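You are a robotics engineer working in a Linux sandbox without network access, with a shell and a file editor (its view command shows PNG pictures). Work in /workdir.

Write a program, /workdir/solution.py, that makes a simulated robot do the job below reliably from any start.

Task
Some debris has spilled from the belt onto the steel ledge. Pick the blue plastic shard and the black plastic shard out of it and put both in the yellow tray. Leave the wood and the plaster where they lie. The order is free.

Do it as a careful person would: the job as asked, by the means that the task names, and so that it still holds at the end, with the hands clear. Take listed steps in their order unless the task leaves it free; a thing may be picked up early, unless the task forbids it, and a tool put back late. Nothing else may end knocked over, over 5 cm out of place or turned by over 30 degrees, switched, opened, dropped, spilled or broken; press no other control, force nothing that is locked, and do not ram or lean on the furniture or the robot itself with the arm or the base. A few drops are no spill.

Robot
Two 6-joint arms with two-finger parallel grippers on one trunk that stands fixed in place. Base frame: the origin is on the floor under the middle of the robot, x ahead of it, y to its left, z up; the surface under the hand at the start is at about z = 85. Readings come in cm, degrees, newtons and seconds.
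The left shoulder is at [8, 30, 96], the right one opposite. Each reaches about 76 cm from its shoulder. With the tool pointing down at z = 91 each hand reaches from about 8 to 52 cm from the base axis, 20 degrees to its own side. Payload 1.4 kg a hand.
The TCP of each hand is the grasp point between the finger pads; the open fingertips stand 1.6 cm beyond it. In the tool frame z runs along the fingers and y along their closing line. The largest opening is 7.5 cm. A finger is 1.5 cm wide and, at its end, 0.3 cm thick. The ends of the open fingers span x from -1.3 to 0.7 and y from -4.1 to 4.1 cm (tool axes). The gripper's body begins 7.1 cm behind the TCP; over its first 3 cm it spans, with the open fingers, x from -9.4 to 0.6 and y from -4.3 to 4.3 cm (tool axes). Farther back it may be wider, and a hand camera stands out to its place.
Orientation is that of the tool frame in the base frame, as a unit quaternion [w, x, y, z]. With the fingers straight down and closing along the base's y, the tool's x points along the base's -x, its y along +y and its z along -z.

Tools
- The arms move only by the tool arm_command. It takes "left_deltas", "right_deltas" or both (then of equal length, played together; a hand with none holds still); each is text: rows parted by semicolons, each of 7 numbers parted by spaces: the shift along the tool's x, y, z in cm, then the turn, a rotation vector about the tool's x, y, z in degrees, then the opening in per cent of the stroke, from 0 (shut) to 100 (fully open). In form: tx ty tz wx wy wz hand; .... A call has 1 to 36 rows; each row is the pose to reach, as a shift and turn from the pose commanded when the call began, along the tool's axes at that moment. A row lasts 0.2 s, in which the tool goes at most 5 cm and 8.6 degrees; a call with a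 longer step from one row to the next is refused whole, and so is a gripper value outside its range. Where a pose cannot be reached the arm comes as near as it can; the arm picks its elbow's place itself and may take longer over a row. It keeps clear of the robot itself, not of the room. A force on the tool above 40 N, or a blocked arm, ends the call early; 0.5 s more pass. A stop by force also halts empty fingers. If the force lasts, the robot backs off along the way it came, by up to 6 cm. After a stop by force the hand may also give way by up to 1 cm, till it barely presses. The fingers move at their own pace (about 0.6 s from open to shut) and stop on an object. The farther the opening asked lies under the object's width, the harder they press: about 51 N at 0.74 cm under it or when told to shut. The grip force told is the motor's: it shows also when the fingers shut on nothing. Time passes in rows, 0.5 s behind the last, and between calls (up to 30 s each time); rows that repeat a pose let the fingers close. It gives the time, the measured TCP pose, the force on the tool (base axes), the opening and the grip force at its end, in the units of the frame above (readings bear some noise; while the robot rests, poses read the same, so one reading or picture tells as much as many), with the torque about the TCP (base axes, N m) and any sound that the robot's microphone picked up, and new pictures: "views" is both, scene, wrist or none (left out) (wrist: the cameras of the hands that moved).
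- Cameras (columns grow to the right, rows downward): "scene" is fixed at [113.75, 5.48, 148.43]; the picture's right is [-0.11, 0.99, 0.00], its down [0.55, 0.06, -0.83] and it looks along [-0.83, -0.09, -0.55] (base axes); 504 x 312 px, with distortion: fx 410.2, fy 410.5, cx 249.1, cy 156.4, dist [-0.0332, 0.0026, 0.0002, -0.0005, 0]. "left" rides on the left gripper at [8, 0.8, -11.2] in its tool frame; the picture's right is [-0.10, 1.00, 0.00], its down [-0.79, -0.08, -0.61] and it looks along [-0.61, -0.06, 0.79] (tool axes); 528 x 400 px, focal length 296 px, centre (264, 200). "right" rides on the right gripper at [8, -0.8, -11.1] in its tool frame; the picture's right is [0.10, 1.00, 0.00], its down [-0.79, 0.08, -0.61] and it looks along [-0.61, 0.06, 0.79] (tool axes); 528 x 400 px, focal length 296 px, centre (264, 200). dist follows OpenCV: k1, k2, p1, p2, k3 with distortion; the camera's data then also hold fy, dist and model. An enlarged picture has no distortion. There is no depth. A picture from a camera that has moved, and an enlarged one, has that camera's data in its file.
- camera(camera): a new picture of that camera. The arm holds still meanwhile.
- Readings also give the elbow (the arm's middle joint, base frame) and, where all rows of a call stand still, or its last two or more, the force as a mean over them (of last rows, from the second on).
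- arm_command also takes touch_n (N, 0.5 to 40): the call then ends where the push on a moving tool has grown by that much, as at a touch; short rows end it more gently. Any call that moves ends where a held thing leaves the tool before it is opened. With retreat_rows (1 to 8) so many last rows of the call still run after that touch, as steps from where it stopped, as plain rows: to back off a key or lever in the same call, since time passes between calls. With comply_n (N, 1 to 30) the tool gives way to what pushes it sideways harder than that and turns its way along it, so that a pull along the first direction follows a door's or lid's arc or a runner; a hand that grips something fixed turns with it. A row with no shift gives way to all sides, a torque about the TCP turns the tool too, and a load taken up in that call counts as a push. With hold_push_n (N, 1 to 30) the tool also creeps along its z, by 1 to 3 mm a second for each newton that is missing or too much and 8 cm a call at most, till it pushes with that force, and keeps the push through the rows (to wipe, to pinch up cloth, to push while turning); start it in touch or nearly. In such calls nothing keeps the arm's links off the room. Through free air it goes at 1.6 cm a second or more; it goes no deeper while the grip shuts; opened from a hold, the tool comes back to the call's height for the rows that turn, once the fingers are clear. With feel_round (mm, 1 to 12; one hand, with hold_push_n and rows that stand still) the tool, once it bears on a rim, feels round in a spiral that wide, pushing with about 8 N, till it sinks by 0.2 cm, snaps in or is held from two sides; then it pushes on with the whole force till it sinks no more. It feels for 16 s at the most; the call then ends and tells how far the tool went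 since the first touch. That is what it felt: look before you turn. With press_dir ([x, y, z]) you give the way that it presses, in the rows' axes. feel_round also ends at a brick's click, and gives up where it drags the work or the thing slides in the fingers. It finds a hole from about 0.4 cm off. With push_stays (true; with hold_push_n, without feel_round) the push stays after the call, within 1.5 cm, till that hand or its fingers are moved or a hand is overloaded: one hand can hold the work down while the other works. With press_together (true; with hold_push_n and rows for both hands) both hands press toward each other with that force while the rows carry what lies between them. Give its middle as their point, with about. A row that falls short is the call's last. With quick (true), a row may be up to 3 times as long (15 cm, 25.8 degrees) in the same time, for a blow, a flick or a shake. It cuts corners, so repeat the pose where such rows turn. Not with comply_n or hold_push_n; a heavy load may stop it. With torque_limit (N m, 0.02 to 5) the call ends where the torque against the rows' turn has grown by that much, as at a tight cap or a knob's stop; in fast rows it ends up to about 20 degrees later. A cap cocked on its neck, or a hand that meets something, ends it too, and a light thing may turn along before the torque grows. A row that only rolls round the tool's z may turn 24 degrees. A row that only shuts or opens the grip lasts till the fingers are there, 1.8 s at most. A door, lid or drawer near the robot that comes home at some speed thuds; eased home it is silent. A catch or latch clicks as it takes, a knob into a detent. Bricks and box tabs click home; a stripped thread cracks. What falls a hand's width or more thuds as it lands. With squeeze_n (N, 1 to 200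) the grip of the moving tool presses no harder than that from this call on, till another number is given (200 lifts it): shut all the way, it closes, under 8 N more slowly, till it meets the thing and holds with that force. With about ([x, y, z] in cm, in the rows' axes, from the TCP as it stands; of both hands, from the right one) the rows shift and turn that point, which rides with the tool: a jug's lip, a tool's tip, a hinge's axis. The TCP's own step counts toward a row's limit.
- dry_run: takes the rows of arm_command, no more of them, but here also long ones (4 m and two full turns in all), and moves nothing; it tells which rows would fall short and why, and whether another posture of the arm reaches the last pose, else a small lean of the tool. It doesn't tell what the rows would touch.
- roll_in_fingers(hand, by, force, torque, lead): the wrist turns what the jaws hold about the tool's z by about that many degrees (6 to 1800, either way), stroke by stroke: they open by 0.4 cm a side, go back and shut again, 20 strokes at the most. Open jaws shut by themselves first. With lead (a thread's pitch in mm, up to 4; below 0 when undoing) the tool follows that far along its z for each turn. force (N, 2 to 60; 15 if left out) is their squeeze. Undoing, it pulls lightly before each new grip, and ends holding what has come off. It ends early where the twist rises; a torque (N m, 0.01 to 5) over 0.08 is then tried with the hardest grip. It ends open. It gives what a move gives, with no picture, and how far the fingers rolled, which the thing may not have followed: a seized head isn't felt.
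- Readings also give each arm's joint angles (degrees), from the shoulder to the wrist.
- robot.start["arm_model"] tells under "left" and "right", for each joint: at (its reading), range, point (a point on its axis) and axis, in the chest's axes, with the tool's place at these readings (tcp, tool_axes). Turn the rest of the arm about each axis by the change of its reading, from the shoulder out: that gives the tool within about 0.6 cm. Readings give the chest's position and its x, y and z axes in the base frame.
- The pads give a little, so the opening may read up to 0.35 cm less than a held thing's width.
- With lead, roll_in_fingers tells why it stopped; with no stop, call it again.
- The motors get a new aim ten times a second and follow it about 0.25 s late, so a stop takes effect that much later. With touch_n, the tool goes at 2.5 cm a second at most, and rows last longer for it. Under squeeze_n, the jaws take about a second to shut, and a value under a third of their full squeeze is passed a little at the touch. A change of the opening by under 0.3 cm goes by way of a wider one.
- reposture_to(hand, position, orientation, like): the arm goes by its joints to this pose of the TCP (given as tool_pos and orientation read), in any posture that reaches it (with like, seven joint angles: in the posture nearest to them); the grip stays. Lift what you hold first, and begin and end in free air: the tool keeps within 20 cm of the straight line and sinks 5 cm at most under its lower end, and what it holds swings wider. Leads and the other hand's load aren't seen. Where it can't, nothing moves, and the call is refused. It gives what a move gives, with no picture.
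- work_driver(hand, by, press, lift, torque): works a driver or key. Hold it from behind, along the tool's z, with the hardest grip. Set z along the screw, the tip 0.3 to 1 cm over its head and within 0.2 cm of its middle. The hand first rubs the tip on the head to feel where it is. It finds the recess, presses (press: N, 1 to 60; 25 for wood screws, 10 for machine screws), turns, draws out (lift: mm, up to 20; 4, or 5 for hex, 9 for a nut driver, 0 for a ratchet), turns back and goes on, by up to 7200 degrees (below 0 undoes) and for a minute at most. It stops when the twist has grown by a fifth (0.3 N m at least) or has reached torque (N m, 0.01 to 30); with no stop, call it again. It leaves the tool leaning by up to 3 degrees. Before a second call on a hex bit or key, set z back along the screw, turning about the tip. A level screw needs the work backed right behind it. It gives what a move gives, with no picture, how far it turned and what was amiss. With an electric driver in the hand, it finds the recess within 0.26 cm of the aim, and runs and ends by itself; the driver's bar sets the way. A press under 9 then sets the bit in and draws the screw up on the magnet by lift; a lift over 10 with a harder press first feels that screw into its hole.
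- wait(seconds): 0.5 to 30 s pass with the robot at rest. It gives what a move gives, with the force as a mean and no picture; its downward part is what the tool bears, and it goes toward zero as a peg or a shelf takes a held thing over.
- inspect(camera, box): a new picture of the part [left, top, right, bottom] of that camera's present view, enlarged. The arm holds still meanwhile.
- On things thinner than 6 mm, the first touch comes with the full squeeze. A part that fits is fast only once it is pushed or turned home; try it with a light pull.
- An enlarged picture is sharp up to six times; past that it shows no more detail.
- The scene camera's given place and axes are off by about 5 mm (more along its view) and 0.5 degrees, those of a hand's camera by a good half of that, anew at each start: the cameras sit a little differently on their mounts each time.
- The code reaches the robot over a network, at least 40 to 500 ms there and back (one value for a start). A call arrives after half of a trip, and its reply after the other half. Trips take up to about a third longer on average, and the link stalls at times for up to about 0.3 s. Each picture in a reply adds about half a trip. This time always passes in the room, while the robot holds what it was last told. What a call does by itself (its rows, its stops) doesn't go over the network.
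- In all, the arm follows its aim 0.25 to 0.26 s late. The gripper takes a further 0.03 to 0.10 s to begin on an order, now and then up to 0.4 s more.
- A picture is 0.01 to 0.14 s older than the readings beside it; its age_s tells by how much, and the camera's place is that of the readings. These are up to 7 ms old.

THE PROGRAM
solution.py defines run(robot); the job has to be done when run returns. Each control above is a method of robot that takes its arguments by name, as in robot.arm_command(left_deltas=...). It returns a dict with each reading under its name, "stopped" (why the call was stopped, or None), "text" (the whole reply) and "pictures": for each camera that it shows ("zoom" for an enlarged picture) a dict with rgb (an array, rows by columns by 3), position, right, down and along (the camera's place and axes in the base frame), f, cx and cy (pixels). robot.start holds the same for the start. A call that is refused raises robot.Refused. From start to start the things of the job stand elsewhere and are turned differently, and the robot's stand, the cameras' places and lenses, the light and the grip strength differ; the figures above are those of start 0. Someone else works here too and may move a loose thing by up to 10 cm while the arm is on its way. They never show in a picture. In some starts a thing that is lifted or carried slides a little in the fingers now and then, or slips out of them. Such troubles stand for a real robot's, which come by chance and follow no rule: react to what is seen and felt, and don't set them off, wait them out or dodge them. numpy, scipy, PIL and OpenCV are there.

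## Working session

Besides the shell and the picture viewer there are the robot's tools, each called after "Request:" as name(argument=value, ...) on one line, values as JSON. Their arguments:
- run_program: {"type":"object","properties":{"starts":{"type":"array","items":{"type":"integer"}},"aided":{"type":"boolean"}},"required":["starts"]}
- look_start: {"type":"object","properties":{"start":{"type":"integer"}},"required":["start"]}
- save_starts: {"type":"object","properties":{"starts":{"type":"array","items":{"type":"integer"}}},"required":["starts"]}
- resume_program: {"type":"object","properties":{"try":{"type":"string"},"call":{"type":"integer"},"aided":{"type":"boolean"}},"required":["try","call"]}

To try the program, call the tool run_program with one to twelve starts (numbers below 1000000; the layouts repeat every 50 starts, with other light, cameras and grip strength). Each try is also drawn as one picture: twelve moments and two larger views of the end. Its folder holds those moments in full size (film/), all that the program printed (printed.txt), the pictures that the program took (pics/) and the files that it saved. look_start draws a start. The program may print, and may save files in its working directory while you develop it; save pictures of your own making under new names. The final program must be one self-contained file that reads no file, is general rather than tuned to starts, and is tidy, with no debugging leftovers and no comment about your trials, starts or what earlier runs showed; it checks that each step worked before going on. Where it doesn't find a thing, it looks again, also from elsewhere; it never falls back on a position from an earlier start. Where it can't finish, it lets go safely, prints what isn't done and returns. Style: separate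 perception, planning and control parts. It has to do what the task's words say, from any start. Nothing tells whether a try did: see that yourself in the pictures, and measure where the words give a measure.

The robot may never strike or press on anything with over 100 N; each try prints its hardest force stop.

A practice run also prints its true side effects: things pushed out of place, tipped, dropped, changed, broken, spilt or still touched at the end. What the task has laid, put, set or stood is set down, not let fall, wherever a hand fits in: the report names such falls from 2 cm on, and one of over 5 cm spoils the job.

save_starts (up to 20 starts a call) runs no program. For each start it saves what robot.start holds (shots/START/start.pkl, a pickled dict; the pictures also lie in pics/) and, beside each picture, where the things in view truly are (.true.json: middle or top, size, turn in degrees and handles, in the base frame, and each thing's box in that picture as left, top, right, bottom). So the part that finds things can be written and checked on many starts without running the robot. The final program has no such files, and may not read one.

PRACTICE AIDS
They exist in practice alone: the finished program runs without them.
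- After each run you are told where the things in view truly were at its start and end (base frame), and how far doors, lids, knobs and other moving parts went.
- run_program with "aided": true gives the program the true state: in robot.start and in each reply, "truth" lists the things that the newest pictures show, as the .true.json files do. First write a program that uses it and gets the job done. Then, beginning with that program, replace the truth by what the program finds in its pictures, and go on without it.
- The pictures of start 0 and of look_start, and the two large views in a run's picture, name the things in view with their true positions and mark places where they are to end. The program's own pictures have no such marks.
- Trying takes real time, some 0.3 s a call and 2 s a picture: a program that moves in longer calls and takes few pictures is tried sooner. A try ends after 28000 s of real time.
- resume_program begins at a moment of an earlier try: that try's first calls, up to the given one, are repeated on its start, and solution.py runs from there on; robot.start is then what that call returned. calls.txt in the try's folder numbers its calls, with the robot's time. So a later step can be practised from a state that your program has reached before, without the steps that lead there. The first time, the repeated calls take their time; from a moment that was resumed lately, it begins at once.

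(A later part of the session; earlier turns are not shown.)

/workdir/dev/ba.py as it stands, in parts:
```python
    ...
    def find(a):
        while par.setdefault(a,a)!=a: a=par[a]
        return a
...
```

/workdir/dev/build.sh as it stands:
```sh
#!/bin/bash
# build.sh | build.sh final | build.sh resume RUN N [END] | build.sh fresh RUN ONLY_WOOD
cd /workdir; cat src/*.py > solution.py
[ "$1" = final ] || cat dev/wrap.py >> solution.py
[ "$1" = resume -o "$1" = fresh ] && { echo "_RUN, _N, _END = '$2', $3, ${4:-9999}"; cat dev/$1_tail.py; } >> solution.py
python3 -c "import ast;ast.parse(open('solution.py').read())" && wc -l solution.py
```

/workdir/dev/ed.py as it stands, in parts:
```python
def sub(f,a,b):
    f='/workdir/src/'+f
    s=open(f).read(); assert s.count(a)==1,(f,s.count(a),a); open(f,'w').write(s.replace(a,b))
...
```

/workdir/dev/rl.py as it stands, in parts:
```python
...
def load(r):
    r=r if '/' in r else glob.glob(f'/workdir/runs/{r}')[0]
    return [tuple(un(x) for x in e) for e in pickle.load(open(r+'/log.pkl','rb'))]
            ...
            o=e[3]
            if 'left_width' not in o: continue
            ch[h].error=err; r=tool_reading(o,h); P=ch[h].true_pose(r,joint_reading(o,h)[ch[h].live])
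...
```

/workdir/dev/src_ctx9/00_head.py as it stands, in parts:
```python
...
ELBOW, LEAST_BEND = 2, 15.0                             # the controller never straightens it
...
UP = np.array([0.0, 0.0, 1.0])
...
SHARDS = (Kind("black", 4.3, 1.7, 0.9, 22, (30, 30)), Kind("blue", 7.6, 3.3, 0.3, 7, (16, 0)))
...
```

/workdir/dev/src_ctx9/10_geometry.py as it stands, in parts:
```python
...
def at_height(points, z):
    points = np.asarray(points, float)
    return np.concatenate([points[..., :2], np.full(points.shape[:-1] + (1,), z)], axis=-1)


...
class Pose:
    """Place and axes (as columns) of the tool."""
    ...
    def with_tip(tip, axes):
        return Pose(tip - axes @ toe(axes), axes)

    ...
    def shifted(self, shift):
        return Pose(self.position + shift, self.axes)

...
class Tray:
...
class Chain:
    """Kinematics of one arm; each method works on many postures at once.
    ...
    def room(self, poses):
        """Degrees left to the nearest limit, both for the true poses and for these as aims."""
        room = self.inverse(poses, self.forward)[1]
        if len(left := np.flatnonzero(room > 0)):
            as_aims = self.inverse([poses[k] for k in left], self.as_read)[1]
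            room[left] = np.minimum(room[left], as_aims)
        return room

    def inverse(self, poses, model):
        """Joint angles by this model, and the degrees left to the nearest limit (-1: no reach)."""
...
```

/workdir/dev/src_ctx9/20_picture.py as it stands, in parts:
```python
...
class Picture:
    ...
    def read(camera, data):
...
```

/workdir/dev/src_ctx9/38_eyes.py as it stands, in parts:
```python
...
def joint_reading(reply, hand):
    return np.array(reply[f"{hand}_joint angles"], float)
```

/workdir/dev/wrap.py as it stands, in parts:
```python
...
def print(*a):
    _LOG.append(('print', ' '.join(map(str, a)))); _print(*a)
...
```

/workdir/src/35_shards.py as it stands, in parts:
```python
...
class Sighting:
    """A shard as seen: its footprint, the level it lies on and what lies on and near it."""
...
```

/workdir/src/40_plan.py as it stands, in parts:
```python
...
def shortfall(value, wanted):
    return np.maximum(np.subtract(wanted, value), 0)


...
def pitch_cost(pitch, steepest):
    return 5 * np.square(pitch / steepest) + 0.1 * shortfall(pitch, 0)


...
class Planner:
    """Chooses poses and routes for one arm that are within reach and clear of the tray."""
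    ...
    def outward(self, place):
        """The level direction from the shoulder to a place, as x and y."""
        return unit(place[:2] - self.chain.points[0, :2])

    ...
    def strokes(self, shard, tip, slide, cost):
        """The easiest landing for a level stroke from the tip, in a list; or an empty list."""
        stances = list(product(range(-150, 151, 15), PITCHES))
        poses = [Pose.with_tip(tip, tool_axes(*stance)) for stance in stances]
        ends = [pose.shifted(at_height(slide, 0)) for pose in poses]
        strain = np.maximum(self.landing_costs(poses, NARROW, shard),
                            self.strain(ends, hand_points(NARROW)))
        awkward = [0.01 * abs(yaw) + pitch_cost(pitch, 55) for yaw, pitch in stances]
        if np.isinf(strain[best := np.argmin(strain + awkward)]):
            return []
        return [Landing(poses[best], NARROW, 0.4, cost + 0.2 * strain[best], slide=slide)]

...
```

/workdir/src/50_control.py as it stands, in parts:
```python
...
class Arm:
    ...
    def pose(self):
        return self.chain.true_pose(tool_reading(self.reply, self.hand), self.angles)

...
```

```bash
cd /workdir; python3 dev/rl.py 035_start155 66 108 | cut -c1-190
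```

```text
66 170s play<glide<shift l tip [53.35 31.49 87.95] lag [-0.23 -0.3  -1.  ] [-0.4  1.2 -0.2] w 0.5 F -3.1    blue[53.7, 30.6, 85.1]-150 tray[43.2, 5.8, 88.7]-82 black[40.5, -3.1, 85.8]-139 wo
67 173s play<follow<go l tip [52.93 31.02 93.5 ] lag [-0.03  0.22  0.3 ] [-0.2 -0.5  0.2] w 0.5 F -2.5   
68 174s play<rest<look_from l tip [52.94 31.02 93.5 ] lag [-0.02  0.22  0.3 ] [-0.2 -0.5  0.2] w 0.5 F -1.2   
   study blue (array([54.31, 30.71]), array([7.6, 3.3]), 0.8, True)
   GRASP [55.03 31.31 85.3 ] y-0p16 op 0.5 SLIDE[-2.8  1. ] cost 7.8 state [43.4  5.8 98.5 -4.7 -2.1  2.2 -0.  -0.1  0.3  0.7  2.2 -3.1  0.3 -0.1 -0. ]
70 188s play<follow<go l tip [55.11 31.22 89.62] lag [ 0.05 -0.09  0.81] [-0.2 -0.9  0.1] w 0.5 F 1.3   
71 189s play<rest<track l tip [55.11 31.22 89.62] lag [ 0.05 -0.09  0.81] [-0.2 -0.9  0.1] w 0.5 F 1.9   
   refind (array([0.1 , 0.02]), -0.5)
72 193s play<glide<hop l tip [54.86 31.51 87.7 ] lag [-0.16  0.09  0.41] [-0.2 -0.3 -0.2] w 0.5 F -3.8   
73 194s play<rest<track l tip [55.05 31.5  87.93] lag [0.   0.08 0.64] [-0.2 -0.9 -0.2] w 0.5 F -2.8   
   refind (array([ 0.15, -0.09]), -0.2)
74 197s play<glide<hop l tip [55.55 31.23 88.16] lag [0.23 0.08 0.85] [-0.3 -1.8 -0.4] w 0.5 F -3.2   
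75 200s play<glide<hop l tip [55.32 31.16 88.16] lag [0.3  0.01 0.87] [-0.2 -1.8 -0.4] w 0.5 F -3.0   
76 202s play<glide<shift l tip [54.25 31.13 86.31] lag [-0.72 -0.03  1.49] [-0.2  0.2 -0.4] w 0.5 F 0.6    blue[53.9, 30.6, 85.1]-150 wood[52.0, 30.1, 85.5]-158
77 203s play<glide<shift l tip [54.39 31.13 85.5 ] lag [-0.58 -0.03  1.03] [-0.1  0.3 -0.4] w 0.5 F 0.2    blue[54.2, 30.6, 85.1]-150 wood[52.3, 30.1, 85.5]-158
78 204s play<glide<shift l tip [54.7  31.12 85.48] lag [-0.27 -0.04  1.36] [-0.3 -0.3 -0.4] w 0.5 F 2.9    blue[54.6, 30.7, 85.1]-150 wood[52.7, 30.1, 85.5]-158
79 205s play<glide<shift l tip [54.8  31.15 85.41] lag [-0.18 -0.    1.64] [-0.1 -0.7 -0.4] w 0.5 F 4.4    blue[54.7, 30.7, 85.1]-150 wood[52.8, 30.1, 85.5]-158
80 205s play<rest<track l tip [54.81 31.15 85.41] lag [-0.17 -0.    1.64] [-0.1 -0.7 -0.4] w 0.5 F 4.6   
   refind (array([0.54, 0.05]), -0.2)
81 208s play<glide<hop l tip [55.94 31.44 90.07] lag [-0.16  0.16  2.64] [-0.1 -2.  -0.1] w 0.5 F 1.4  OOR 
82 210s play<glide<glide l tip [55.89 31.46 86.71] lag [-0.11  0.17 -0.7 ] [-0.   0.6 -0.2] w 0.5 F 0.7   
83 211s play<glide<shift l tip [56.29 31.45 87.17] lag [0.21 0.16 0.65] [ 0.  -1.4 -0.1] w 0.5 F 0.7   
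84 212s play<glide<shift l tip [55.08 31.44 85.75] lag [-0.91  0.15 -0.42] [-0.   2.1 -0. ] w 0.5 F -2.7    blue[54.9, 30.7, 85.1]-150 wood[53.0, 30.1, 85.5]-158
85 213s play<glide<shift l tip [55.26 31.46 85.63] lag [-0.74  0.17 -0.18] [-0.   1.4 -0.2] w 0.5 F -1.4    blue[55.0, 30.7, 85.1]-150 wood[53.1, 30.1, 85.5]-158
86 214s play<glide<shift l tip [55.24 31.45 85.58] lag [-0.76  0.16  0.12] [-0.   1.4 -0.2] w 0.5 F 1.9    blue[55.1, 30.7, 85.1]-150 wood[53.2, 30.1, 85.5]-158
87 215s play<rest<track l tip [55.24 31.45 85.58] lag [-0.76  0.16  0.12] [-0.   1.4 -0.2] w 0.5 F 1.6   
   refind (array([0.65, 0.2 ]), 0.1)
88 217s play<glide<hop l tip [54.83 31.45 85.56] lag [-2.41  0.13 -2.03] [0.  6.4 0.2] w 0.5 F -0.9  OOR 
89 218s play<glide<glide l tip [57.75 31.44 89.49] lag [0.31 0.13 1.87] [ 0.2 -3.4  0.1] w 0.5 F 1.1  OOR 
90 221s play<glide<shift l tip [58.21 31.5  88.87] lag [0.45 0.06 2.88] [ 0.1 -3.1  0. ] w 0.5 F 7.4    wood[53.3, 30.1, 85.5]-158
91 222s play<glide<shift l tip [56.12 31.45 86.47] lag [-1.58  0.01  0.86] [0.  2.5 0.1] w 0.5 F 3.8    blue[55.3, 30.7, 85.1]-150 wood[53.5, 30.1, 85.5]-158
92 223s play<glide<shift l tip [56.49 31.47 85.33] lag [-1.21  0.03  0.07] [0.  2.3 0.1] w 0.5 F -1.1    blue[56.2, 30.7, 85.1]-150 wood[54.4, 30.2, 85.5]-159
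93 224s play<glide<shift l tip [56.74 31.49 85.29] lag [-0.98  0.05  0.37] [-0.1  1.8  0. ] w 0.5 F 1.9    blue[56.5, 30.7, 85.1]-150 wood[54.7, 30.2, 85.5]-159
94 225s play<glide<shift l tip [56.72 31.51 85.25] lag [-1.    0.07  0.68] [-0.1  1.7  0. ] w 0.5 F 6.0    wood[54.7, 30.2, 85.5]-158
95 226s play<rest<track l tip [56.74 31.51 85.25] lag [-1.    0.07  0.68] [-0.1  1.6  0. ] w 0.5 F 5.6    blue[56.6, 30.7, 85.1]-150
   refind (array([ 1.15, -0.  ]), -0.1)
96 228s play<glide<hop l tip [56.38 31.61 86.97] lag [-2.12  0.19 -0.25] [0.1 1.9 0.4] w 0.5 F 0.1  OOR  wood[54.8, 30.2, 85.5]-158
97 229s play<glide<glide l tip [57.31 31.54 87.55] lag [-1.29  0.13  0.31] [ 0.1 -0.6  0.3] w 0.5 F -0.3  OOR 
98 230s play<glide<shift l tip [57.16 31.56 85.66] lag [-0.15  0.02  0.01] [0. 0. 0.] w 0.5 F -2.5   
99 232s play<glide<shift l tip [57.13 31.54 85.67] lag [-0.18  0.    0.37] [-0.  -0.2 -0. ] w 0.5 F -2.2   
100 232s play<glide<shift l tip [57.15 31.54 85.64] lag [-0.17  0.    0.69] [-0.  -0.3 -0. ] w 0.5 F -0.9   
101 233s play<rest<track l tip [57.16 31.54 85.63] lag [-0.16  0.    0.68] [-0.  -0.3 -0. ] w 0.5 F -0.3   
   refind (array([0.06, 0.05]), 0.1)
102 235s play<glide<hop l tip [56.08 31.56 86.29] lag [-1.63  0.02 -1.32] [0.2 1.1 0.3] w 0.5 F -2.4  OOR 
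103 236s play<glide<glide l tip [56.8  31.57 87.5 ] lag [-1.    0.04 -0.12] [ 0.3 -1.3  0.3] w 0.5 F -0.7  OOR 
   ('print', 'blue shard: the fingers do not come down where they should')
104 240s play<follow<go l tip [52.15 30.98 93.3 ] lag [-0.41  0.26  0.1 ] [ 0.1  0.1 -0.2] w 0.5 F -3.1   
105 241s play<rest<look_from l tip [52.29 30.93 93.43] lag [-0.27  0.21  0.23] [ 0.1 -0.1 -0.2] w 0.5 F -4.3   
106 247s play<follow<go l tip [52.1  34.64 92.8 ] lag [0.02 0.07 0.71] [ 0.7 -0.8  0.1] w 0.5 F -2.9   
107 248s play<rest<look_from l tip [52.11 34.65 92.81] lag [0.03 0.08 0.72] [ 0.7 -0.8  0.1] w 0.5 F -3.2   
108 250s play<follow<go l tip [55.19 34.87 93.34] lag [0.04 0.18 1.24] [-0.2 -1.5 -0.2] w 0.5 F 0.6   
```

```bash
cd /workdir; cat > /tmp/e5.py <<'EOF'
exec(open('/workdir/dev/ed.py').read())
sub('40_plan.py','''        awkward = [0.01 * abs(yaw) + pitch_cost(pitch, 55) for yaw, pitch in stances]
''','''        farther = [pose.shifted(at_height(self.outward(tip), 0)) for pose in poses]
        awkward = 0.5 * shortfall(self.chain.room(farther), 6)      # the aim may need correcting
        awkward += [0.01 * abs(yaw) + pitch_cost(pitch, 55) for yaw, pitch in stances]
''')
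EOF
python3 /tmp/e5.py; cat > dev/t54.py <<'EOF'
# strokes: old against new stance, with the elbow's angle and the number of hops / OOR
__name__='y'; exec(open('/workdir/dev/rl.py').read())
import os
f='/workdir/dev/strokes.pkl'
if not os.path.exists(f):
    S=[]
    for r in sorted(glob.glob('/workdir/runs/03[0245]_*')):
        if not os.path.exists(r+'/log.pkl'): continue
        L=load(r); cur=None
        for e in L:
            if e[0]=='>home_in':
                h,sh,g,state=e[1]; cur=None
                if g.slide is not None:
                    d=dict(vars(sh)); d['kind']=sh.kind.colour
                    cur=[os.path.basename(r),h,d,g.pose.tip,g.pose.axes,g.slide,state,{k:v for k,v in L[0][3].items() if k!='pictures'},0,0,None]; S.append(cur)
            if e[0]=='>play' and cur and cur[10] is None: cur[10]=e[1][2]
            if e[0]=='study': cur=None
            if e[0]=='call' and cur: cur[8]+='hop' in e[1]; cur[9]+='out of reach' in e[3].get('text','')
    pickle.dump(S,open(f,'wb'))
st=lambda a:f"y{np.degrees(np.arctan2(-a[0,1],a[1,1])):.0f}p{np.degrees(np.arcsin(-a[2,0])):.0f}"
for r,h,d,tip,axes,slide,state,start,hops,oor,err in pickle.load(open(f,'rb')):
    d['kind']=next(k for k in SHARDS if k.colour==d['kind']); sh=Sighting(**d); c=Chain(start,h); c.error=err
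    pl=Planner(c,Tray(state[:2],state[2]),[]); g=pl.strokes(sh,tip,slide,0)
    el=lambda a:c.inverse([Pose.with_tip(tip+3.5*UP,a)],c.as_read)[0][0,ELBOW].round()
    print(r[4:],tip.round(0),st(axes),el(axes),'hops',hops,'oor',oor,'->',*((st(g[0].pose.axes),el(g[0].pose.axes)) if g else ()))
EOF
timeout 570 python3 dev/t54.py
```

```text
start135 [ 66. -27.  86.] y30p40 47.0 hops 5 oor 0 -> y30p40 47.0
start135 [ 62. -27.  86.] y30p35 56.0 hops 4 oor 0 -> y30p35 56.0
start135 [ 60. -26.  86.] y45p30 50.0 hops 1 oor 0 -> y45p30 50.0
start135 [58. 23. 85.] y-0p24 56.0 hops 2 oor 0 -> y-0p24 56.0
start136 [ 59. -32.  86.] y-0p24 50.0 hops 2 oor 0 -> y-0p24 50.0
start136 [62. 29. 85.] y-0p30 51.0 hops 2 oor 0 -> y-0p30 51.0
start136 [59. 30. 85.] y-0p24 51.0 hops 2 oor 0 -> y-0p24 51.0
start136 [58. 30. 85.] y-0p24 59.0 hops 2 oor 0 -> y-0p24 59.0
start35 [ 68. -28.  85.] y-0p40 43.0 hops 0 oor 0 -> y-0p40 43.0
start35 [ 66. -27.  86.] y30p40 43.0 hops 4 oor 0 -> y30p40 43.0
start35 [ 63. -29.  85.] y15p40 69.0 hops 0 oor 0 -> y15p40 69.0
start35 [57. 23. 85.] y-0p24 59.0 hops 2 oor 0 -> y-0p24 59.0
start35 [ 63. -29.  85.] y15p40 69.0 hops 0 oor 0 -> y15p40 69.0
start35 [ 63. -29.  85.] y-0p40 70.0 hops 0 oor 0 -> y15p40 69.0
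start36 [ 59. -32.  86.] y-0p24 50.0 hops 3 oor 0 -> y-0p24 50.0
start36 [61. 30. 85.] y-0p24 36.0 hops 1 oor 0 -> y-0p24 36.0
start36 [59. 30. 85.] y-0p24 55.0 hops 3 oor 0 -> y-0p24 55.0
start36 [57. 30. 85.] y-0p16 39.0 hops 3 oor 0 -> y-0p16 39.0
start85 [ 63. -28.  85.] y15p40 69.0 hops 3 oor 0 -> y15p40 69.0
start85 [58. 23. 85.] y-0p24 58.0 hops 3 oor 0 -> y-0p24 58.0
start85 [ 68. -27.  86.] y15p40 39.0 hops 4 oor 2 -> y15p40 39.0
start86 [ 59. -32.  86.] y-0p24 52.0 hops 3 oor 0 -> y-0p24 52.0
start86 [61. 30. 85.] y-0p30 55.0 hops 4 oor 0 -> y-0p30 55.0
start86 [58. 30. 85.] y-0p24 57.0 hops 3 oor 0 -> y-0p24 57.0
start86 [56. 30. 85.] y-0p16 45.0 hops 2 oor 0 -> y-0p16 45.0
start185 [ 66. -27.  86.] y30p40 43.0 hops 2 oor 0 -> y30p40 43.0
start185 [57. 22. 85.] y-0p24 57.0 hops 2 oor 0 -> y-0p24 57.0
start235 [ 65. -27.  86.] y30p40 49.0 hops 5 oor 0 -> y30p40 49.0
start235 [ 61. -27.  86.] y30p35 60.0 hops 3 oor 0 -> y30p35 60.0
start235 [ 59. -26.  86.] y45p30 51.0 hops 2 oor 0 -> y45p30 51.0
start235 [57. 23. 85.] y-0p24 60.0 hops 2 oor 0 -> y-0p24 60.0
start285 [ 66. -26.  86.] y30p40 47.0 hops 5 oor 0 -> y30p40 47.0
start285 [ 60. -26.  86.] y30p40 78.0 hops 3 oor 0 -> y30p40 78.0
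start285 [ 57. -26.  86.] y30p30 69.0 hops 2 oor 0 -> y30p30 69.0
start285 [ 55. -27.  86.] y-0p16 51.0 hops 3 oor 0 -> y-0p16 51.0
start285 [57. 24. 85.] y-0p24 59.0 hops 1 oor 0 -> y-0p24 59.0
start35 [ 66. -27.  86.] y30p40 45.0 hops 4 oor 0 -> y30p40 45.0
start35 [ 64. -27.  86.] y30p40 59.0 hops 4 oor 0 -> y30p40 59.0
start35 [ 60. -26.  86.] y45p35 59.0 hops 3 oor 0 -> y45p35 59.0
start35 [ 58. -27.  86.] y30p24 53.0 hops 2 oor 0 -> y30p24 53.0
start35 [57. 23. 85.] y-0p24 59.0 hops 2 oor 0 -> y-0p24 59.0
start85 [ 66. -27.  86.] y30p40 44.0 hops 2 oor 0 -> y30p40 44.0
start85 [57. 23. 85.] y-0p24 58.0 hops 2 oor 0 -> y-0p24 58.0
start150 [49. 23. 85.] y45p4 62.0 hops 1 oor 0 -> y45p4 62.0
start152 [51. 30. 85.] y60p4 54.0 hops 2 oor 0 -> y60p4 54.0
start154 [49. 25. 85.] y90p-25 72.0 hops 1 oor 0 -> y90p-25 72.0
start155 [58. 30. 85.] y-0p24 59.0 hops 2 oor 0 -> y-0p24 59.0
start155 [55. 31. 85.] y-0p16 53.0 hops 7 oor 7 -> y-0p16 53.0
start155 [59. 31. 85.] y-30p30 63.0 hops 2 oor 0 -> y-0p24 54.0
start157 [53. 31. 85.] y-0p8 47.0 hops 1 oor 0 -> y-0p8 47.0
start158 [46. 23. 85.] y-0p-0 65.0 hops 3 oor 0 -> y-0p-0 65.0
start159 [54. 19. 85.] y90p-10 47.0 hops 4 oor 0 -> y90p-10 47.0
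```

```bash
cd /workdir; cat > dev/t55.py <<'EOF'
__name__='y'; exec(open('/workdir/dev/rl.py').read())
L=load(sys.argv[1]); lo,hi=map(int,sys.argv[2:4])
for e in L:
    if e[0]=='>play': h,aim,err=e[1]
    if e[0]=='call' and lo<=e[4]<=hi and 'left_width' in e[3]:
        o=e[3]; t=o['text']; i=t.find('out of reach')
        print(e[4],e[1][5:22],'aim',aim.tip.round(1),f"p{np.degrees(np.arcsin(-aim.axes[2,0])):.1f}",o[h+'_joint angles'],t[max(0,i-80):i+160].replace('\n',' | ') if i>=0 else '')
print(err)
EOF
python3 dev/t55.py 035_start155 70 103
```

```text
70 follow<go aim [55.1 31.2 88.5] p10.8 [-0.2, 56.0, 0.0, 37.2, 74.9, 92.1, -3.3] 
71 rest<track aim [55.1 31.2 88.5] p10.8 [-0.2, 56.0, 0.0, 37.2, 74.9, 92.1, -3.3] 
72 glide<hop aim [55.3 31.3 87. ] p9.8 [-0.5, 57.9, 0.0, 38.0, 73.7, 92.3, -3.1] 
73 rest<track aim [55.3 31.3 87. ] p9.8 [-0.5, 57.9, 0.0, 37.4, 73.8, 92.3, -3.1] 
74 glide<hop aim [55.6 31.1 87. ] p9.8 [-0.2, 58.8, 0.0, 35.3, 74.2, 92.4, -2.8] 
75 glide<hop aim [55.3 31.1 87. ] p8.9 [-0.1, 59.7, 0.0, 33.5, 76.0, 92.6, -2.5] 
76 glide<shift aim [55.3 31.1 84.5] p8.9 [0.0, 57.7, 0.0, 41.5, 72.0, 92.6, -2.5] 
77 glide<shift aim [55.3 31.1 84.2] p8.9 [0.0, 58.2, 0.0, 42.4, 70.7, 92.6, -2.4] 
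78 glide<shift aim [55.3 31.1 83.8] p8.9 [0.0, 58.3, 0.0, 42.5, 69.9, 92.6, -2.4] 
79 glide<shift aim [55.3 31.1 83.5] p8.9 [0.0, 58.1, 0.0, 42.8, 69.4, 92.6, -2.4] 
80 rest<track aim [55.3 31.1 83.5] p8.9 [0.0, 58.1, 0.0, 42.8, 69.4, 92.6, -2.4] 
81 glide<hop aim [56.3 31.2 87.1] p10.0 [-0.4, 66.0, 0.0, 16.6, 85.2, 92.6, -2.5] 66.0, 0.0, 16.6, 85.2, 92.6, -2.5] | left_elbow: [31.96, 30.26, 106.69] | left hand out of reach, approached as far as the arm can: row 10 (row 10: joint 4 at its end (1 is at the shoulder); short by 0.8 cm and 0.0 degrees) | right_tool_pos: [33.
82 glide<glide aim [56.3 31.2 87.1] p10.0 [-0.4, 66.7, 0.0, 23.2, 80.5, 92.6, -2.5] 
83 glide<shift aim [56.3 31.2 86.2] p10.0 [-0.4, 63.0, 0.0, 29.5, 76.0, 92.6, -2.5] 
84 glide<shift aim [56.3 31.2 85.9] p10.0 [-0.4, 63.4, 0.0, 32.0, 76.5, 92.7, -2.5] 
85 glide<shift aim [56.3 31.2 85.5] p10.0 [-0.4, 62.5, 0.0, 34.0, 74.7, 92.7, -2.5] 
86 glide<shift aim [56.3 31.2 85.2] p10.0 [-0.4, 62.3, 0.0, 34.5, 74.3, 92.7, -2.5] 
87 rest<track aim [56.3 31.2 85.2] p10.0 [-0.4, 62.3, 0.0, 34.5, 74.3, 92.7, -2.5] 
88 glide<hop aim [57.6 31.2 87.3] p12.1 [-0.4, 70.2, 0.0, 19.1, 84.9, 92.6, -2.5] 70.2, 0.0, 19.1, 84.9, 92.6, -2.5] | left_elbow: [32.82, 30.02, 104.78] | left hand out of reach, approached as far as the arm can: row 4 (row 4: the arm can't take that pose from this posture; short by 0.5 cm and 0.0 degrees) | right_tool_pos: [
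89 glide<glide aim [57.6 31.2 87.3] p12.1 [-0.3, 66.8, 0.0, 16.7, 81.1, 92.7, -2.5] 66.8, 0.0, 16.7, 81.1, 92.7, -2.5] | left_elbow: [32.19, 30.05, 106.64] | left hand out of reach, approached as far as the arm can: row 4 (row 4: the arm can't take that pose from this posture; short by 1.0 cm and 2.0 degrees) | right_tool_pos: [
90 glide<shift aim [57.9 31.4 85.6] p15.5 [-0.4, 56.2, 0.0, 39.0, 66.0, 92.7, -2.5] 
91 glide<shift aim [57.9 31.4 85.3] p15.5 [-0.3, 57.5, 0.0, 41.7, 67.8, 92.7, -2.5] 
92 glide<shift aim [57.9 31.4 84.9] p15.5 [-0.4, 58.2, 0.0, 42.9, 65.6, 92.7, -2.5] 
93 glide<shift aim [57.9 31.4 84.6] p15.5 [-0.4, 58.5, 0.0, 42.5, 65.3, 92.7, -2.5] 
94 glide<shift aim [57.9 31.4 84.2] p15.5 [-0.4, 58.1, 0.0, 43.2, 64.8, 92.7, -2.5] 
95 rest<track aim [57.9 31.4 84.2] p15.5 [-0.4, 58.2, 0.0, 43.2, 64.8, 92.7, -2.5] 
96 glide<hop aim [58.8 31.3 86.9] p12.3 [-0.5, 69.9, 0.0, 16.1, 83.5, 92.7, -2.6] 69.9, 0.0, 16.1, 83.5, 92.7, -2.6] | left_elbow: [32.66, 30.11, 105.19] | left hand out of reach, approached as far as the arm can: row 8 (row 8: joint 4 at its end (1 is at the shoulder); short by 0.5 cm and 1.0 degrees) | right_tool_pos: [33.01
97 glide<glide aim [58.8 31.3 86.9] p12.3 [-0.4, 69.0, 0.0, 16.6, 81.4, 92.8, -2.6] 69.0, 0.0, 16.6, 81.4, 92.8, -2.6] | left_elbow: [32.82, 30.36, 105.74] | left hand out of reach, approached as far as the arm can: row 1 (row 1: the arm can't take that pose from this posture; short by 0.5 cm and 0.0 degrees) | right_tool_pos: [
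98 glide<shift aim [57.5 31.5 85.3] p12.9 [-0.4, 62.5, 0.0, 33.9, 70.5, 92.7, -2.5] 
99 glide<shift aim [57.5 31.5 85. ] p12.9 [-0.4, 61.8, 0.0, 35.2, 69.7, 92.7, -2.5] 
100 glide<shift aim [57.5 31.5 84.6] p12.9 [-0.4, 61.4, 0.0, 36.1, 69.1, 92.7, -2.5] 
101 rest<track aim [57.5 31.5 84.6] p12.9 [-0.4, 61.4, 0.0, 36.1, 69.1, 92.7, -2.5] 
102 glide<hop aim [58.  31.5 87.3] p10.4 [-0.4, 70.0, 0.0, 17.7, 83.1, 92.7, -2.6] 70.0, 0.0, 17.7, 83.1, 92.7, -2.6] | left_elbow: [32.76, 30.12, 105.01] | left hand out of reach, approached as far as the arm can: row 6 (row 6: the arm can't take that pose from this posture; short by 0.8 cm and 0.0 degrees) | right_tool_pos: [
103 glide<glide aim [58.  31.5 87.3] p10.4 [-0.4, 68.7, 0.0, 17.3, 82.1, 92.7, -2.6] 68.7, 0.0, 17.3, 82.1, 92.7, -2.6] | left_elbow: [32.53, 30.03, 105.59] | left hand out of reach, approached as far as the arm can: row 1 (row 1: the arm can't take that pose from this posture; short by 0.6 cm and 0.0 degrees) | right_tool_pos: [
[-4.76355424 -2.67701738  1.47069598  0.30846745 -0.06407146  0.35356643]
```

```bash
cd /workdir; sed -i 's/pose.shifted(at_height(self.outward(tip), 0)) for pose in poses/pose.shifted(at_height(self.outward(tip), ABOVE)) for pose in poses/' src/40_plan.py; sed -i 's/el=lambda a:.*/el=lambda a:c.inverse([Pose.with_tip(tip+3.5*UP,a)],c.forward)[0][0,ELBOW].round()/' dev/t54.py; python3 dev/t54.py | awk '{s=$0; n=split($0,a," "); print s}' | grep -v -E '(y\S+) [0-9.]+ hops.*-> \1 '; grep -n '.\{101,\}' src/*.py
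```

```text
start35 [ 63. -29.  85.] y-0p40 63.0 hops 0 oor 0 -> y15p40 61.0
start36 [61. 30. 85.] y-0p24 41.0 hops 1 oor 0 -> y-0p30 60.0
start36 [57. 30. 85.] y-0p16 46.0 hops 3 oor 0 -> y-0p24 68.0
start235 [ 59. -26.  86.] y45p30 41.0 hops 2 oor 0 -> y45p35 54.0
start35 [ 58. -27.  86.] y30p24 40.0 hops 2 oor 0 -> y30p30 58.0
start155 [55. 31. 85.] y-0p16 37.0 hops 7 oor 7 -> y-0p24 62.0
start155 [59. 31. 85.] y-30p30 51.0 hops 2 oor 0 -> y-0p30 58.0
start159 [54. 19. 85.] y90p-10 61.0 hops 4 oor 0 -> y-30p30 89.0
```

```bash
cd /workdir; dev/build.sh
```

```text
2006 solution.py
```

Request:
run_program(starts=[210,211,212,213,214,215,216,217,218,219], aided=true)

```text
start 210: the program ran to its end; ended at 374 s after 152 calls; force stops 0; side effects: none; picture: runs/036_start210/film.png
truly, at the start (base frame, cm): plastic shard middle [60.4, 26.7, 85.1], turned -62.0 degrees; plastic tray middle [45.9, 2.3, 88.7], turned -90.0 degrees; plastic shard middle [44.5, -21.9, 85.4], turned 64.0 degrees; chipboard chip middle [45.0, -30.8, 85.4], turned -90.0 degrees; pine stick middle [44.0, 36.0, 85.4], turned -50.0 degrees; plywood chip middle [59.0, -33.9, 85.6], turned -90.0 degrees; small plasterboard piece middle [59.0, 39.0, 85.4], turned -90.0 degrees; pine splinter middle [61.1, 24.7, 85.5], turned -69.0 degrees; weathered offcut middle [78.9, -21.8, 85.7], turned -136.0 degrees; chipboard chip middle [74.8, -53.8, 86.8], turned -130.0 degrees
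truly, at the end (base frame, cm): plastic shard middle [43.4, 9.7, 85.5], turned 125.0 degrees; plastic tray middle [45.9, 2.3, 88.7], turned -90.0 degrees; plastic shard middle [41.5, -6.7, 85.8], turned -85.0 degrees; pine stick middle [44.0, 36.0, 85.4], turned -50.0 degrees; chipboard chip middle [45.0, -30.8, 85.4], turned -90.0 degrees; small plasterboard piece middle [59.0, 39.0, 85.4], turned -90.0 degrees; plywood chip middle [59.0, -33.9, 85.6], turned -90.0 degrees; pine splinter middle [61.6, 25.0, 85.2], turned -75.0 degrees
the black shard lies in the tray
the blue shard lies in the tray

start 211: the program ran to its end; ended at 290 s after 109 calls; force stops 0; side effects: none; picture: runs/036_start211/film.png
truly, at the start (base frame, cm): plastic shard middle [42.8, 24.5, 85.1], turned 56.0 degrees; plastic tray middle [45.0, -7.5, 88.7], turned -99.0 degrees; plastic shard middle [45.1, -31.8, 85.4], turned -32.0 degrees; pine splinter middle [44.2, 26.0, 85.5], turned 49.0 degrees; pine stick middle [39.0, 36.0, 85.4], turned -50.0 degrees; chipboard chip middle [40.0, -30.8, 85.4], turned -90.0 degrees; small plasterboard piece middle [54.0, 39.0, 85.4], turned -90.0 degrees; plywood chip middle [54.0, -33.9, 85.6], turned -90.0 degrees; pine splinter middle [70.7, 22.8, 85.3], turned -48.0 degrees; pine splinter middle [69.9, 45.7, 85.2], turned -90.0 degrees; pine splinter middle [70.8, 15.0, 85.3], turned -34.0 degrees; pine splinter middle [75.4, 33.0, 85.2], turned -38.0 degrees; pine splinter middle [76.1, 42.7, 85.3], turned -95.0 degrees; plaster lump middle [76.2, 48.9, 85.6], turned -39.0 degrees; weathered splinter middle [73.7, 54.5, 85.3], turned -63.0 degrees; weathered splinter middle [82.2, 29.2, 85.3], turned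 -42.0 degrees
truly, at the end (base frame, cm): plastic shard middle [41.9, 1.9, 85.5], turned -95.0 degrees; plastic tray middle [45.0, -7.5, 88.7], turned -99.0 degrees; plastic shard middle [41.9, -13.4, 85.8], turned 28.0 degrees; pine stick middle [39.0, 36.0, 85.4], turned -50.0 degrees; chipboard chip middle [40.0, -30.8, 85.4], turned -90.0 degrees; pine splinter middle [47.2, 26.0, 85.2], turned 44.0 degrees; small plasterboard piece middle [54.0, 39.0, 85.4], turned -90.0 degrees; plywood chip middle [54.0, -33.9, 85.6], turned -90.0 degrees; pine splinter middle [69.9, 45.7, 85.2], turned -90.0 degrees; chipboard chip middle [69.8, -53.8, 86.8], turned -130.0 degrees; weathered splinter middle [72.0, -39.3, 86.5], turned -117.0 degrees; weathered splinter middle [70.7, -57.1, 89.2], turned -127.0 degrees; pine splinter middle [72.6, -50.5, 86.8], turned -103.0 degrees
truly, parts that move: emergency stop slides from 0 (shut) to 8 (open) mm: 0 at the start, 0 to 0 on the way, 0 at the end
the black shard lies in the tray
the blue shard lies in the tray

start 212: the program ran to its end; ended at 400 s after 147 calls; force stops 0; side effects: none; picture: runs/036_start212/film.png
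truly, at the start (base frame, cm): plastic shard middle [54.4, 21.4, 85.1], turned -167.0 degrees; plastic tray middle [50.0, 0.5, 88.7], turned 89.0 degrees; plastic shard middle [59.8, -34.9, 85.4], turned -136.0 degrees; pine stick middle [49.0, 31.0, 85.4], turned -50.0 degrees; chipboard chip middle [50.0, -35.8, 85.4], turned -90.0 degrees; pine splinter middle [52.3, 21.3, 85.5], turned -174.0 degrees; plywood chip middle [64.0, -38.9, 85.6], turned -90.0 degrees; weathered offcut middle [83.9, -26.8, 85.7], turned -136.0 degrees; weathered splinter middle [82.0, -44.3, 86.5], turned -117.0 degrees; plaster lump middle [84.1, -26.0, 86.9], turned -62.0 degrees
truly, at the end (base frame, cm): plastic shard middle [45.2, 9.5, 85.5], turned -169.0 degrees; plastic tray middle [50.0, 0.5, 88.7], turned 89.0 degrees; plastic shard middle [48.6, 1.8, 85.8], turned -111.0 degrees; chipboard chip middle [50.0, -35.8, 85.4], turned -90.0 degrees; pine stick middle [49.0, 31.0, 85.4], turned -50.0 degrees; pine splinter middle [50.4, 22.1, 85.2], turned -175.0 degrees; plywood chip middle [64.0, -38.9, 85.6], turned -90.0 degrees; small plasterboard piece middle [64.0, 34.0, 85.4], turned -90.0 degrees
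the black shard lies in the tray
the blue shard lies in the tray

start 213: the program ran to its end; ended at 266 s after 117 calls; force stops 0; side effects: none; picture: runs/036_start213/film.png
truly, at the start (base frame, cm): plastic shard middle [53.9, 36.5, 85.1], turned -52.0 degrees; plastic tray middle [44.1, 11.1, 88.7], turned -81.0 degrees; plastic shard middle [54.4, -15.8, 85.4], turned 180.0 degrees; chipboard chip middle [40.0, -20.8, 85.4], turned -90.0 degrees; plywood chip middle [54.0, -23.9, 85.6], turned -90.0 degrees; small plasterboard piece middle [54.0, 49.0, 85.4], turned -90.0 degrees; weathered splinter middle [72.0, -29.3, 86.5], turned -117.0 degrees; chipboard piece middle [74.7, -28.3, 85.6], turned -66.0 degrees; weathered offcut middle [76.5, -39.5, 85.7], turned -154.0 degrees; pine block middle [76.7, -40.3, 88.6], turned -114.0 degrees; weathered offcut middle [73.9, -11.8, 85.7], turned -136.0 degrees; plaster lump middle [74.1, -11.0, 86.9], turned -62.0 degrees; pine splinter middle [69.9, 55.7, 85.2], turned -90.0 degrees; pine offcut middle [77.1, -48.5, 85.7], turned -146.0 degrees; pine splinter middle [72.2, -57.2, 86.7], turned -3.0 degrees; pine stick middle [82.0, -29.5, 88.5], turned -132.0 degrees
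truly, at the end (base frame, cm): plastic shard middle [40.9, 17.4, 85.5], turned 162.0 degrees; plastic tray middle [44.2, 11.0, 88.7], turned -81.0 degrees; plastic shard middle [41.6, 1.8, 85.8], turned -165.0 degrees; pine stick middle [39.0, 46.0, 85.4], turned -50.0 degrees; small plasterboard piece middle [54.0, 49.0, 85.4], turned -90.0 degrees; chipboard chip middle [40.0, -20.8, 85.4], turned -90.0 degrees; pine splinter middle [57.7, 34.9, 85.2], turned -63.0 degrees; plywood chip middle [54.0, -23.9, 85.6], turned -90.0 degrees; pine splinter middle [71.2, 38.8, 85.2], turned -66.0 degrees; pine splinter middle [70.7, 32.8, 85.3], turned -48.0 degrees; pine splinter middle [69.9, 55.7, 85.2], turned -90.0 degrees; pine splinter middle [72.6, -40.5, 86.8], turned -103.0 degrees; pine splinter middle [70.8, 25.0, 85.3], turned -34.0 degrees; pine splinter middle [72.2, -57.2, 86.7], turned -3.0 degrees; weathered splinter middle [72.0, -29.3, 86.5], turned -117.0 degrees; pine splinter middle [75.4, 43.0, 85.2], turned -38.0 degrees
the black shard lies in the tray
the blue shard lies in the tray

start 214: the program ran to its end; ended at 285 s after 116 calls; force stops 0; side effects: none; picture: runs/036_start214/film.png
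truly, at the start (base frame, cm): plastic shard middle [52.4, 38.9, 85.1], turned 139.0 degrees; plastic tray middle [43.0, 11.8, 88.7], turned -84.0 degrees; plastic shard middle [44.6, -10.7, 85.4], turned 116.0 degrees; chipboard chip middle [40.0, -20.8, 85.4], turned -90.0 degrees; plywood chip middle [54.0, -23.9, 85.6], turned -90.0 degrees; pine stick middle [39.0, 46.0, 85.4], turned -50.0 degrees; small plasterboard piece middle [54.0, 49.0, 85.4], turned -90.0 degrees; emergency stop middle [40.0, 86.5, 94.1], slid to 0.0 (shut 0.0, open 0.8); weathered offcut middle [73.9, -11.8, 85.7], turned -136.0 degrees; belt stop button middle [39.5, 95.5, 92.0], slid to -0.0 (shut 0.0, open 0.4); plaster lump middle [74.1, -11.0, 86.9], turned -62.0 degrees; pine offcut middle [77.1, -48.5, 85.7], turned -146.0 degrees; pine splinter middle [72.2, -57.2, 86.7], turned -3.0 degrees; plaster lump middle [75.1, -5.0, 86.9], turned -149.0 degrees; pine splinter middle [69.9, 55.7, 85.2], turned -90.0 degrees
truly, at the end (base frame, cm): plastic shard middle [40.4, 18.6, 85.5], turned 162.0 degrees; plastic tray middle [43.0, 12.1, 88.7], turned -84.0 degrees; plastic shard middle [39.6, 3.7, 85.8], turned -134.0 degrees; pine stick middle [39.0, 46.0, 85.4], turned -50.0 degrees; pine splinter middle [48.2, 40.5, 85.2], turned 126.0 degrees; small plasterboard piece middle [54.0, 49.0, 85.4], turned -90.0 degrees; chipboard chip middle [40.0, -20.8, 85.4], turned -90.0 degrees; plywood chip middle [54.0, -23.9, 85.6], turned -90.0 degrees; chipboard chip middle [69.8, -43.8, 86.8], turned -130.0 degrees; pine splinter middle [72.6, -40.5, 86.8], turned -103.0 degrees; pine splinter middle [71.2, 38.8, 85.2], turned -66.0 degrees; pine splinter middle [70.7, 32.8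, 85.3], turned -48.0 degrees; pine splinter middle [69.9, 55.7, 85.2], turned -90.0 degrees; pine splinter middle [72.2, -57.2, 86.7], turned -3.0 degrees; weathered splinter middle [72.0, -29.3, 86.5], turned -117.0 degrees; emergency stop middle [40.0, 86.5, 94.1], slid to 0.0 (shut 0.0, open 0.8)
truly, parts that move: emergency stop slides from 0 (shut) to 8 (open) mm: 0 at the start, 0 to 0 on the way, 0 at the end; belt stop button slides from 0 (shut) to 4 (open) mm: -0 at the start, -0 to -0 on the way, -0 at the end
the black shard lies in the tray
the blue shard lies in the tray

start 215: the program ran to its end; ended at 496 s after 172 calls; force stops 0; side effects: none; picture: runs/036_start215/film.png
truly, at the start (base frame, cm): plastic shard middle [56.6, 34.9, 85.1], turned 35.0 degrees; plastic tray middle [53.9, 14.5, 88.7], turned -90.0 degrees; plastic shard middle [58.1, -16.8, 85.4], turned 3.0 degrees; chipboard chip middle [45.0, -20.8, 85.4], turned -90.0 degrees; plywood chip middle [59.0, -23.9, 85.6], turned -90.0 degrees; pine stick middle [44.0, 46.0, 85.4], turned -50.0 degrees; pine splinter middle [58.5, 35.7, 85.5], turned 28.0 degrees; small plasterboard piece middle [59.0, 49.0, 85.4], turned -90.0 degrees; weathered splinter middle [77.0, -29.3, 86.5], turned -117.0 degrees; chipboard chip middle [74.8, -43.8, 86.8], turned -130.0 degrees; chipboard piece middle [79.7, -28.3, 85.6], turned -66.0 degrees; pine splinter middle [80.8, -30.5, 86.5], turned -127.0 degrees; weathered offcut middle [81.5, -39.5, 85.7], turned -154.0 degrees; weathered offcut middle [78.9, -11.8, 85.7], turned -136.0 degrees; pine block middle [81.7, -40.3, 88.6], turned -114.0 degrees; pine splinter middle [80.8, -15.2, 86.7], turned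 -158.0 degrees
truly, at the end (base frame, cm): plastic shard middle [50.2, 23.0, 85.5], turned -33.0 degrees; plastic tray middle [53.9, 14.4, 88.7], turned -90.0 degrees; plastic shard middle [50.5, 8.0, 85.8], turned 13.0 degrees; pine stick middle [44.0, 46.0, 85.4], turned -50.0 degrees; chipboard chip middle [45.0, -20.8, 85.4], turned -90.0 degrees; pine splinter middle [58.5, 36.2, 85.2], turned 25.0 degrees; small plasterboard piece middle [59.0, 49.0, 85.4], turned -90.0 degrees; plywood chip middle [59.0, -23.9, 85.6], turned -90.0 degrees; chipboard chip middle [74.8, -43.8, 86.8], turned -130.0 degrees
the black shard lies in the tray
the blue shard lies in the tray

start 216: the program ran to its end; ended at 478 s after 189 calls; force stops 0; side effects: none; picture: runs/036_start216/film.png
truly, at the start (base frame, cm): plastic shard middle [64.3, 29.0, 85.1], turned 88.0 degrees; plastic tray middle [46.8, 2.2, 88.7], turned -81.0 degrees; plastic shard middle [56.6, -21.0, 85.4], turned 135.0 degrees; chipboard chip middle [45.0, -30.8, 85.4], turned -90.0 degrees; pine stick middle [44.0, 36.0, 85.4], turned -50.0 degrees; plywood chip middle [59.0, -33.9, 85.6], turned -90.0 degrees; small plasterboard piece middle [59.0, 39.0, 85.4], turned -90.0 degrees; pine splinter middle [75.7, 22.8, 85.3], turned -48.0 degrees; pine splinter middle [74.9, 45.7, 85.2], turned -90.0 degrees; pine splinter middle [75.8, 15.0, 85.3], turned -34.0 degrees; weathered offcut middle [78.9, -21.8, 85.7], turned -136.0 degrees; plaster lump middle [79.6, -29.9, 85.4], turned -155.0 degrees; plaster lump middle [79.1, -21.0, 86.9], turned -62.0 degrees; pine splinter middle [80.4, 33.0, 85.2], turned -38.0 degrees; pine splinter middle [80.8, -25.2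, 86.7], turned -158.0 degrees; chipboard piece middle [79.7, -38.3, 85.6], turned -66.0 degrees
truly, at the end (base frame, cm): plastic shard middle [42.0, 10.1, 85.5], turned -28.0 degrees; plastic tray middle [46.7, 2.6, 88.7], turned -81.0 degrees; plastic shard middle [47.1, -3.3, 85.8], turned -144.0 degrees; pine stick middle [44.0, 36.0, 85.4], turned -50.0 degrees; chipboard chip middle [45.0, -30.8, 85.4], turned -90.0 degrees; small plasterboard piece middle [59.0, 39.0, 85.4], turned -90.0 degrees; plywood chip middle [59.0, -33.9, 85.6], turned -90.0 degrees; pine splinter middle [62.6, 30.4, 85.2], turned 93.0 degrees; emergency stop middle [45.0, 76.5, 94.1], slid to 0.0 (shut 0.0, open 0.8)
truly, parts that move: emergency stop slides from 0 (shut) to 8 (open) mm: 0 at the start, 0 to 0 on the way, 0 at the end
the black shard lies in the tray
the blue shard lies in the tray

start 217: the program ran to its end; ended at 282 s after 116 calls; force stops 0; side effects: none; picture: runs/036_start217/film.png
truly, at the start (base frame, cm): plastic shard middle [48.8, 27.6, 85.1], turned -177.0 degrees; plastic tray middle [49.1, 0.6, 88.7], turned -109.0 degrees; plastic shard middle [47.6, -36.5, 85.4], turned 23.0 degrees; chipboard chip middle [45.0, -30.8, 85.4], turned -90.0 degrees; pine stick middle [44.0, 36.0, 85.4], turned -50.0 degrees; plywood chip middle [59.0, -33.9, 85.6], turned -90.0 degrees; pine splinter middle [46.7, 27.9, 85.5], turned 176.0 degrees; small plasterboard piece middle [59.0, 39.0, 85.4], turned -90.0 degrees; weathered splinter middle [77.0, -39.3, 86.5], turned -117.0 degrees; weathered offcut middle [78.9, -21.8, 85.7], turned -136.0 degrees; pine splinter middle [74.9, 45.7, 85.2], turned -90.0 degrees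; pine splinter middle [80.8, -25.2, 86.7], turned -158.0 degrees; chipboard piece middle [79.7, -38.3, 85.6], turned -66.0 degrees; chipboard chip middle [74.8, -53.8, 86.8], turned -130.0 degrees; pine splinter middle [80.8, -40.5, 86.5], turned -127.0 degrees; pine splinter middle [77.6, -50.5, 86.8], turned -103.0 degrees
truly, at the end (base frame, cm): plastic shard middle [47.8, 9.8, 85.5], turned 97.0 degrees; plastic tray middle [48.9, 0.5, 88.7], turned -108.0 degrees; plastic shard middle [41.7, -5.8, 85.8], turned -23.0 degrees; pine stick middle [44.0, 36.0, 85.4], turned -50.0 degrees; pine splinter middle [44.3, 29.5, 85.2], turned 174.0 degrees; chipboard chip middle [45.0, -30.8, 85.4], turned -90.0 degrees; small plasterboard piece middle [59.0, 39.0, 85.4], turned -90.0 degrees; plywood chip middle [59.0, -33.9, 85.6], turned -90.0 degrees
truly, parts that move: belt start button slides from 0 (shut) to 4 (open) mm: -0 at the start, -0 to -0 on the way, -0 at the end; emergency stop slides from 0 (shut) to 8 (open) mm: 0 at the start, 0 to 0 on the way, 0 at the end
the black shard lies in the tray
the blue shard lies in the tray

start 218: the program ran to its end; ended at 591 s after 249 calls; force stops 0; side effects: none; picture: runs/036_start218/film.png
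truly, at the start (base frame, cm): plastic shard middle [49.2, 18.3, 85.1], turned -93.0 degrees; plastic tray middle [55.3, -4.9, 88.7], turned -101.0 degrees; plastic shard middle [67.3, -26.9, 85.4], turned 135.0 degrees; pine stick middle [49.0, 31.0, 85.4], turned -50.0 degrees; chipboard chip middle [50.0, -35.8, 85.4], turned -90.0 degrees; pine splinter middle [48.7, 16.3, 85.5], turned -100.0 degrees; small plasterboard piece middle [64.0, 34.0, 85.4], turned -90.0 degrees; plywood chip middle [64.0, -38.9, 85.6], turned -90.0 degrees; weathered offcut middle [83.9, -26.8, 85.7], turned -136.0 degrees; weathered splinter middle [82.0, -44.3, 86.5], turned -117.0 degrees
truly, at the end (base frame, cm): plastic shard middle [52.3, 2.2, 85.5], turned -176.0 degrees; plastic tray middle [55.3, -4.9, 88.7], turned -101.0 degrees; plastic shard middle [50.0, -12.8, 85.8], turned 176.0 degrees; chipboard chip middle [50.0, -35.8, 85.4], turned -90.0 degrees; pine stick middle [49.0, 31.0, 85.4], turned -50.0 degrees; pine splinter middle [45.9, 15.6, 85.2], turned -103.0 degrees; plywood chip middle [64.0, -38.9, 85.6], turned -90.0 degrees; small plasterboard piece middle [64.0, 34.0, 85.4], turned -90.0 degrees
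truly, parts that move: emergency stop slides from 0 (shut) to 8 (open) mm: 0 at the start, 0 to 0 on the way, 0 at the end
the black shard lies in the tray
the blue shard lies in the tray

start 219: the program ran to its end; ended at 297 s after 105 calls; force stops 0; side effects: none; picture: runs/036_start219/film.png
truly, at the start (base frame, cm): plastic shard middle [46.3, 30.0, 85.1], turned -81.0 degrees; plastic tray middle [44.5, 11.4, 88.7], turned -179.0 degrees; plastic shard middle [49.2, -15.6, 85.4], turned -116.0 degrees; chipboard chip middle [40.0, -25.8, 85.4], turned -90.0 degrees; plywood chip middle [54.0, -28.9, 85.6], turned -90.0 degrees; pine stick middle [39.0, 41.0, 85.4], turned -50.0 degrees; small plasterboard piece middle [54.0, 44.0, 85.4], turned -90.0 degrees; weathered splinter middle [72.0, -34.3, 86.5], turned -117.0 degrees; pine splinter middle [46.3, 27.9, 85.5], turned -88.0 degrees; chipboard chip middle [69.8, -48.8, 86.8], turned -130.0 degrees; chipboard piece middle [74.7, -33.3, 85.6], turned -66.0 degrees; weathered offcut middle [73.9, -16.8, 85.7], turned -136.0 degrees; pine splinter middle [72.6, -45.5, 86.8], turned -103.0 degrees; pine splinter middle [75.8, -35.5, 86.5], turned -127.0 degrees; plaster lump middle [74.1, -16.0, 86.9], turned -62.0 degrees; pine splinter middle [75.8, -20.2, 86.7], turned -158.0 degrees
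truly, at the end (base frame, cm): plastic shard middle [37.5, 13.4, 85.5], turned 154.0 degrees; plastic tray middle [44.5, 11.4, 88.7], turned -179.0 degrees; plastic shard middle [35.9, 5.4, 85.8], turned -97.0 degrees; pine stick middle [39.0, 41.0, 85.4], turned -50.0 degrees; chipboard chip middle [40.0, -25.8, 85.4], turned -90.0 degrees; pine splinter middle [43.5, 26.7, 85.2], turned -89.0 degrees; small plasterboard piece middle [54.0, 44.0, 85.4], turned -90.0 degrees; plywood chip middle [54.0, -28.9, 85.6], turned -90.0 degrees; chipboard chip middle [69.8, -48.8, 86.8], turned -130.0 degrees; weathered splinter middle [70.7, -52.1, 89.2], turned -127.0 degrees; pine splinter middle [69.9, 50.7, 85.2], turned -90.0 degrees; weathered splinter middle [72.0, -34.3, 86.5], turned -117.0 degrees; pine splinter middle [70.7, 27.8, 85.3], turned -48.0 degrees
the black shard lies in the tray
the blue shard lies in the tray
```

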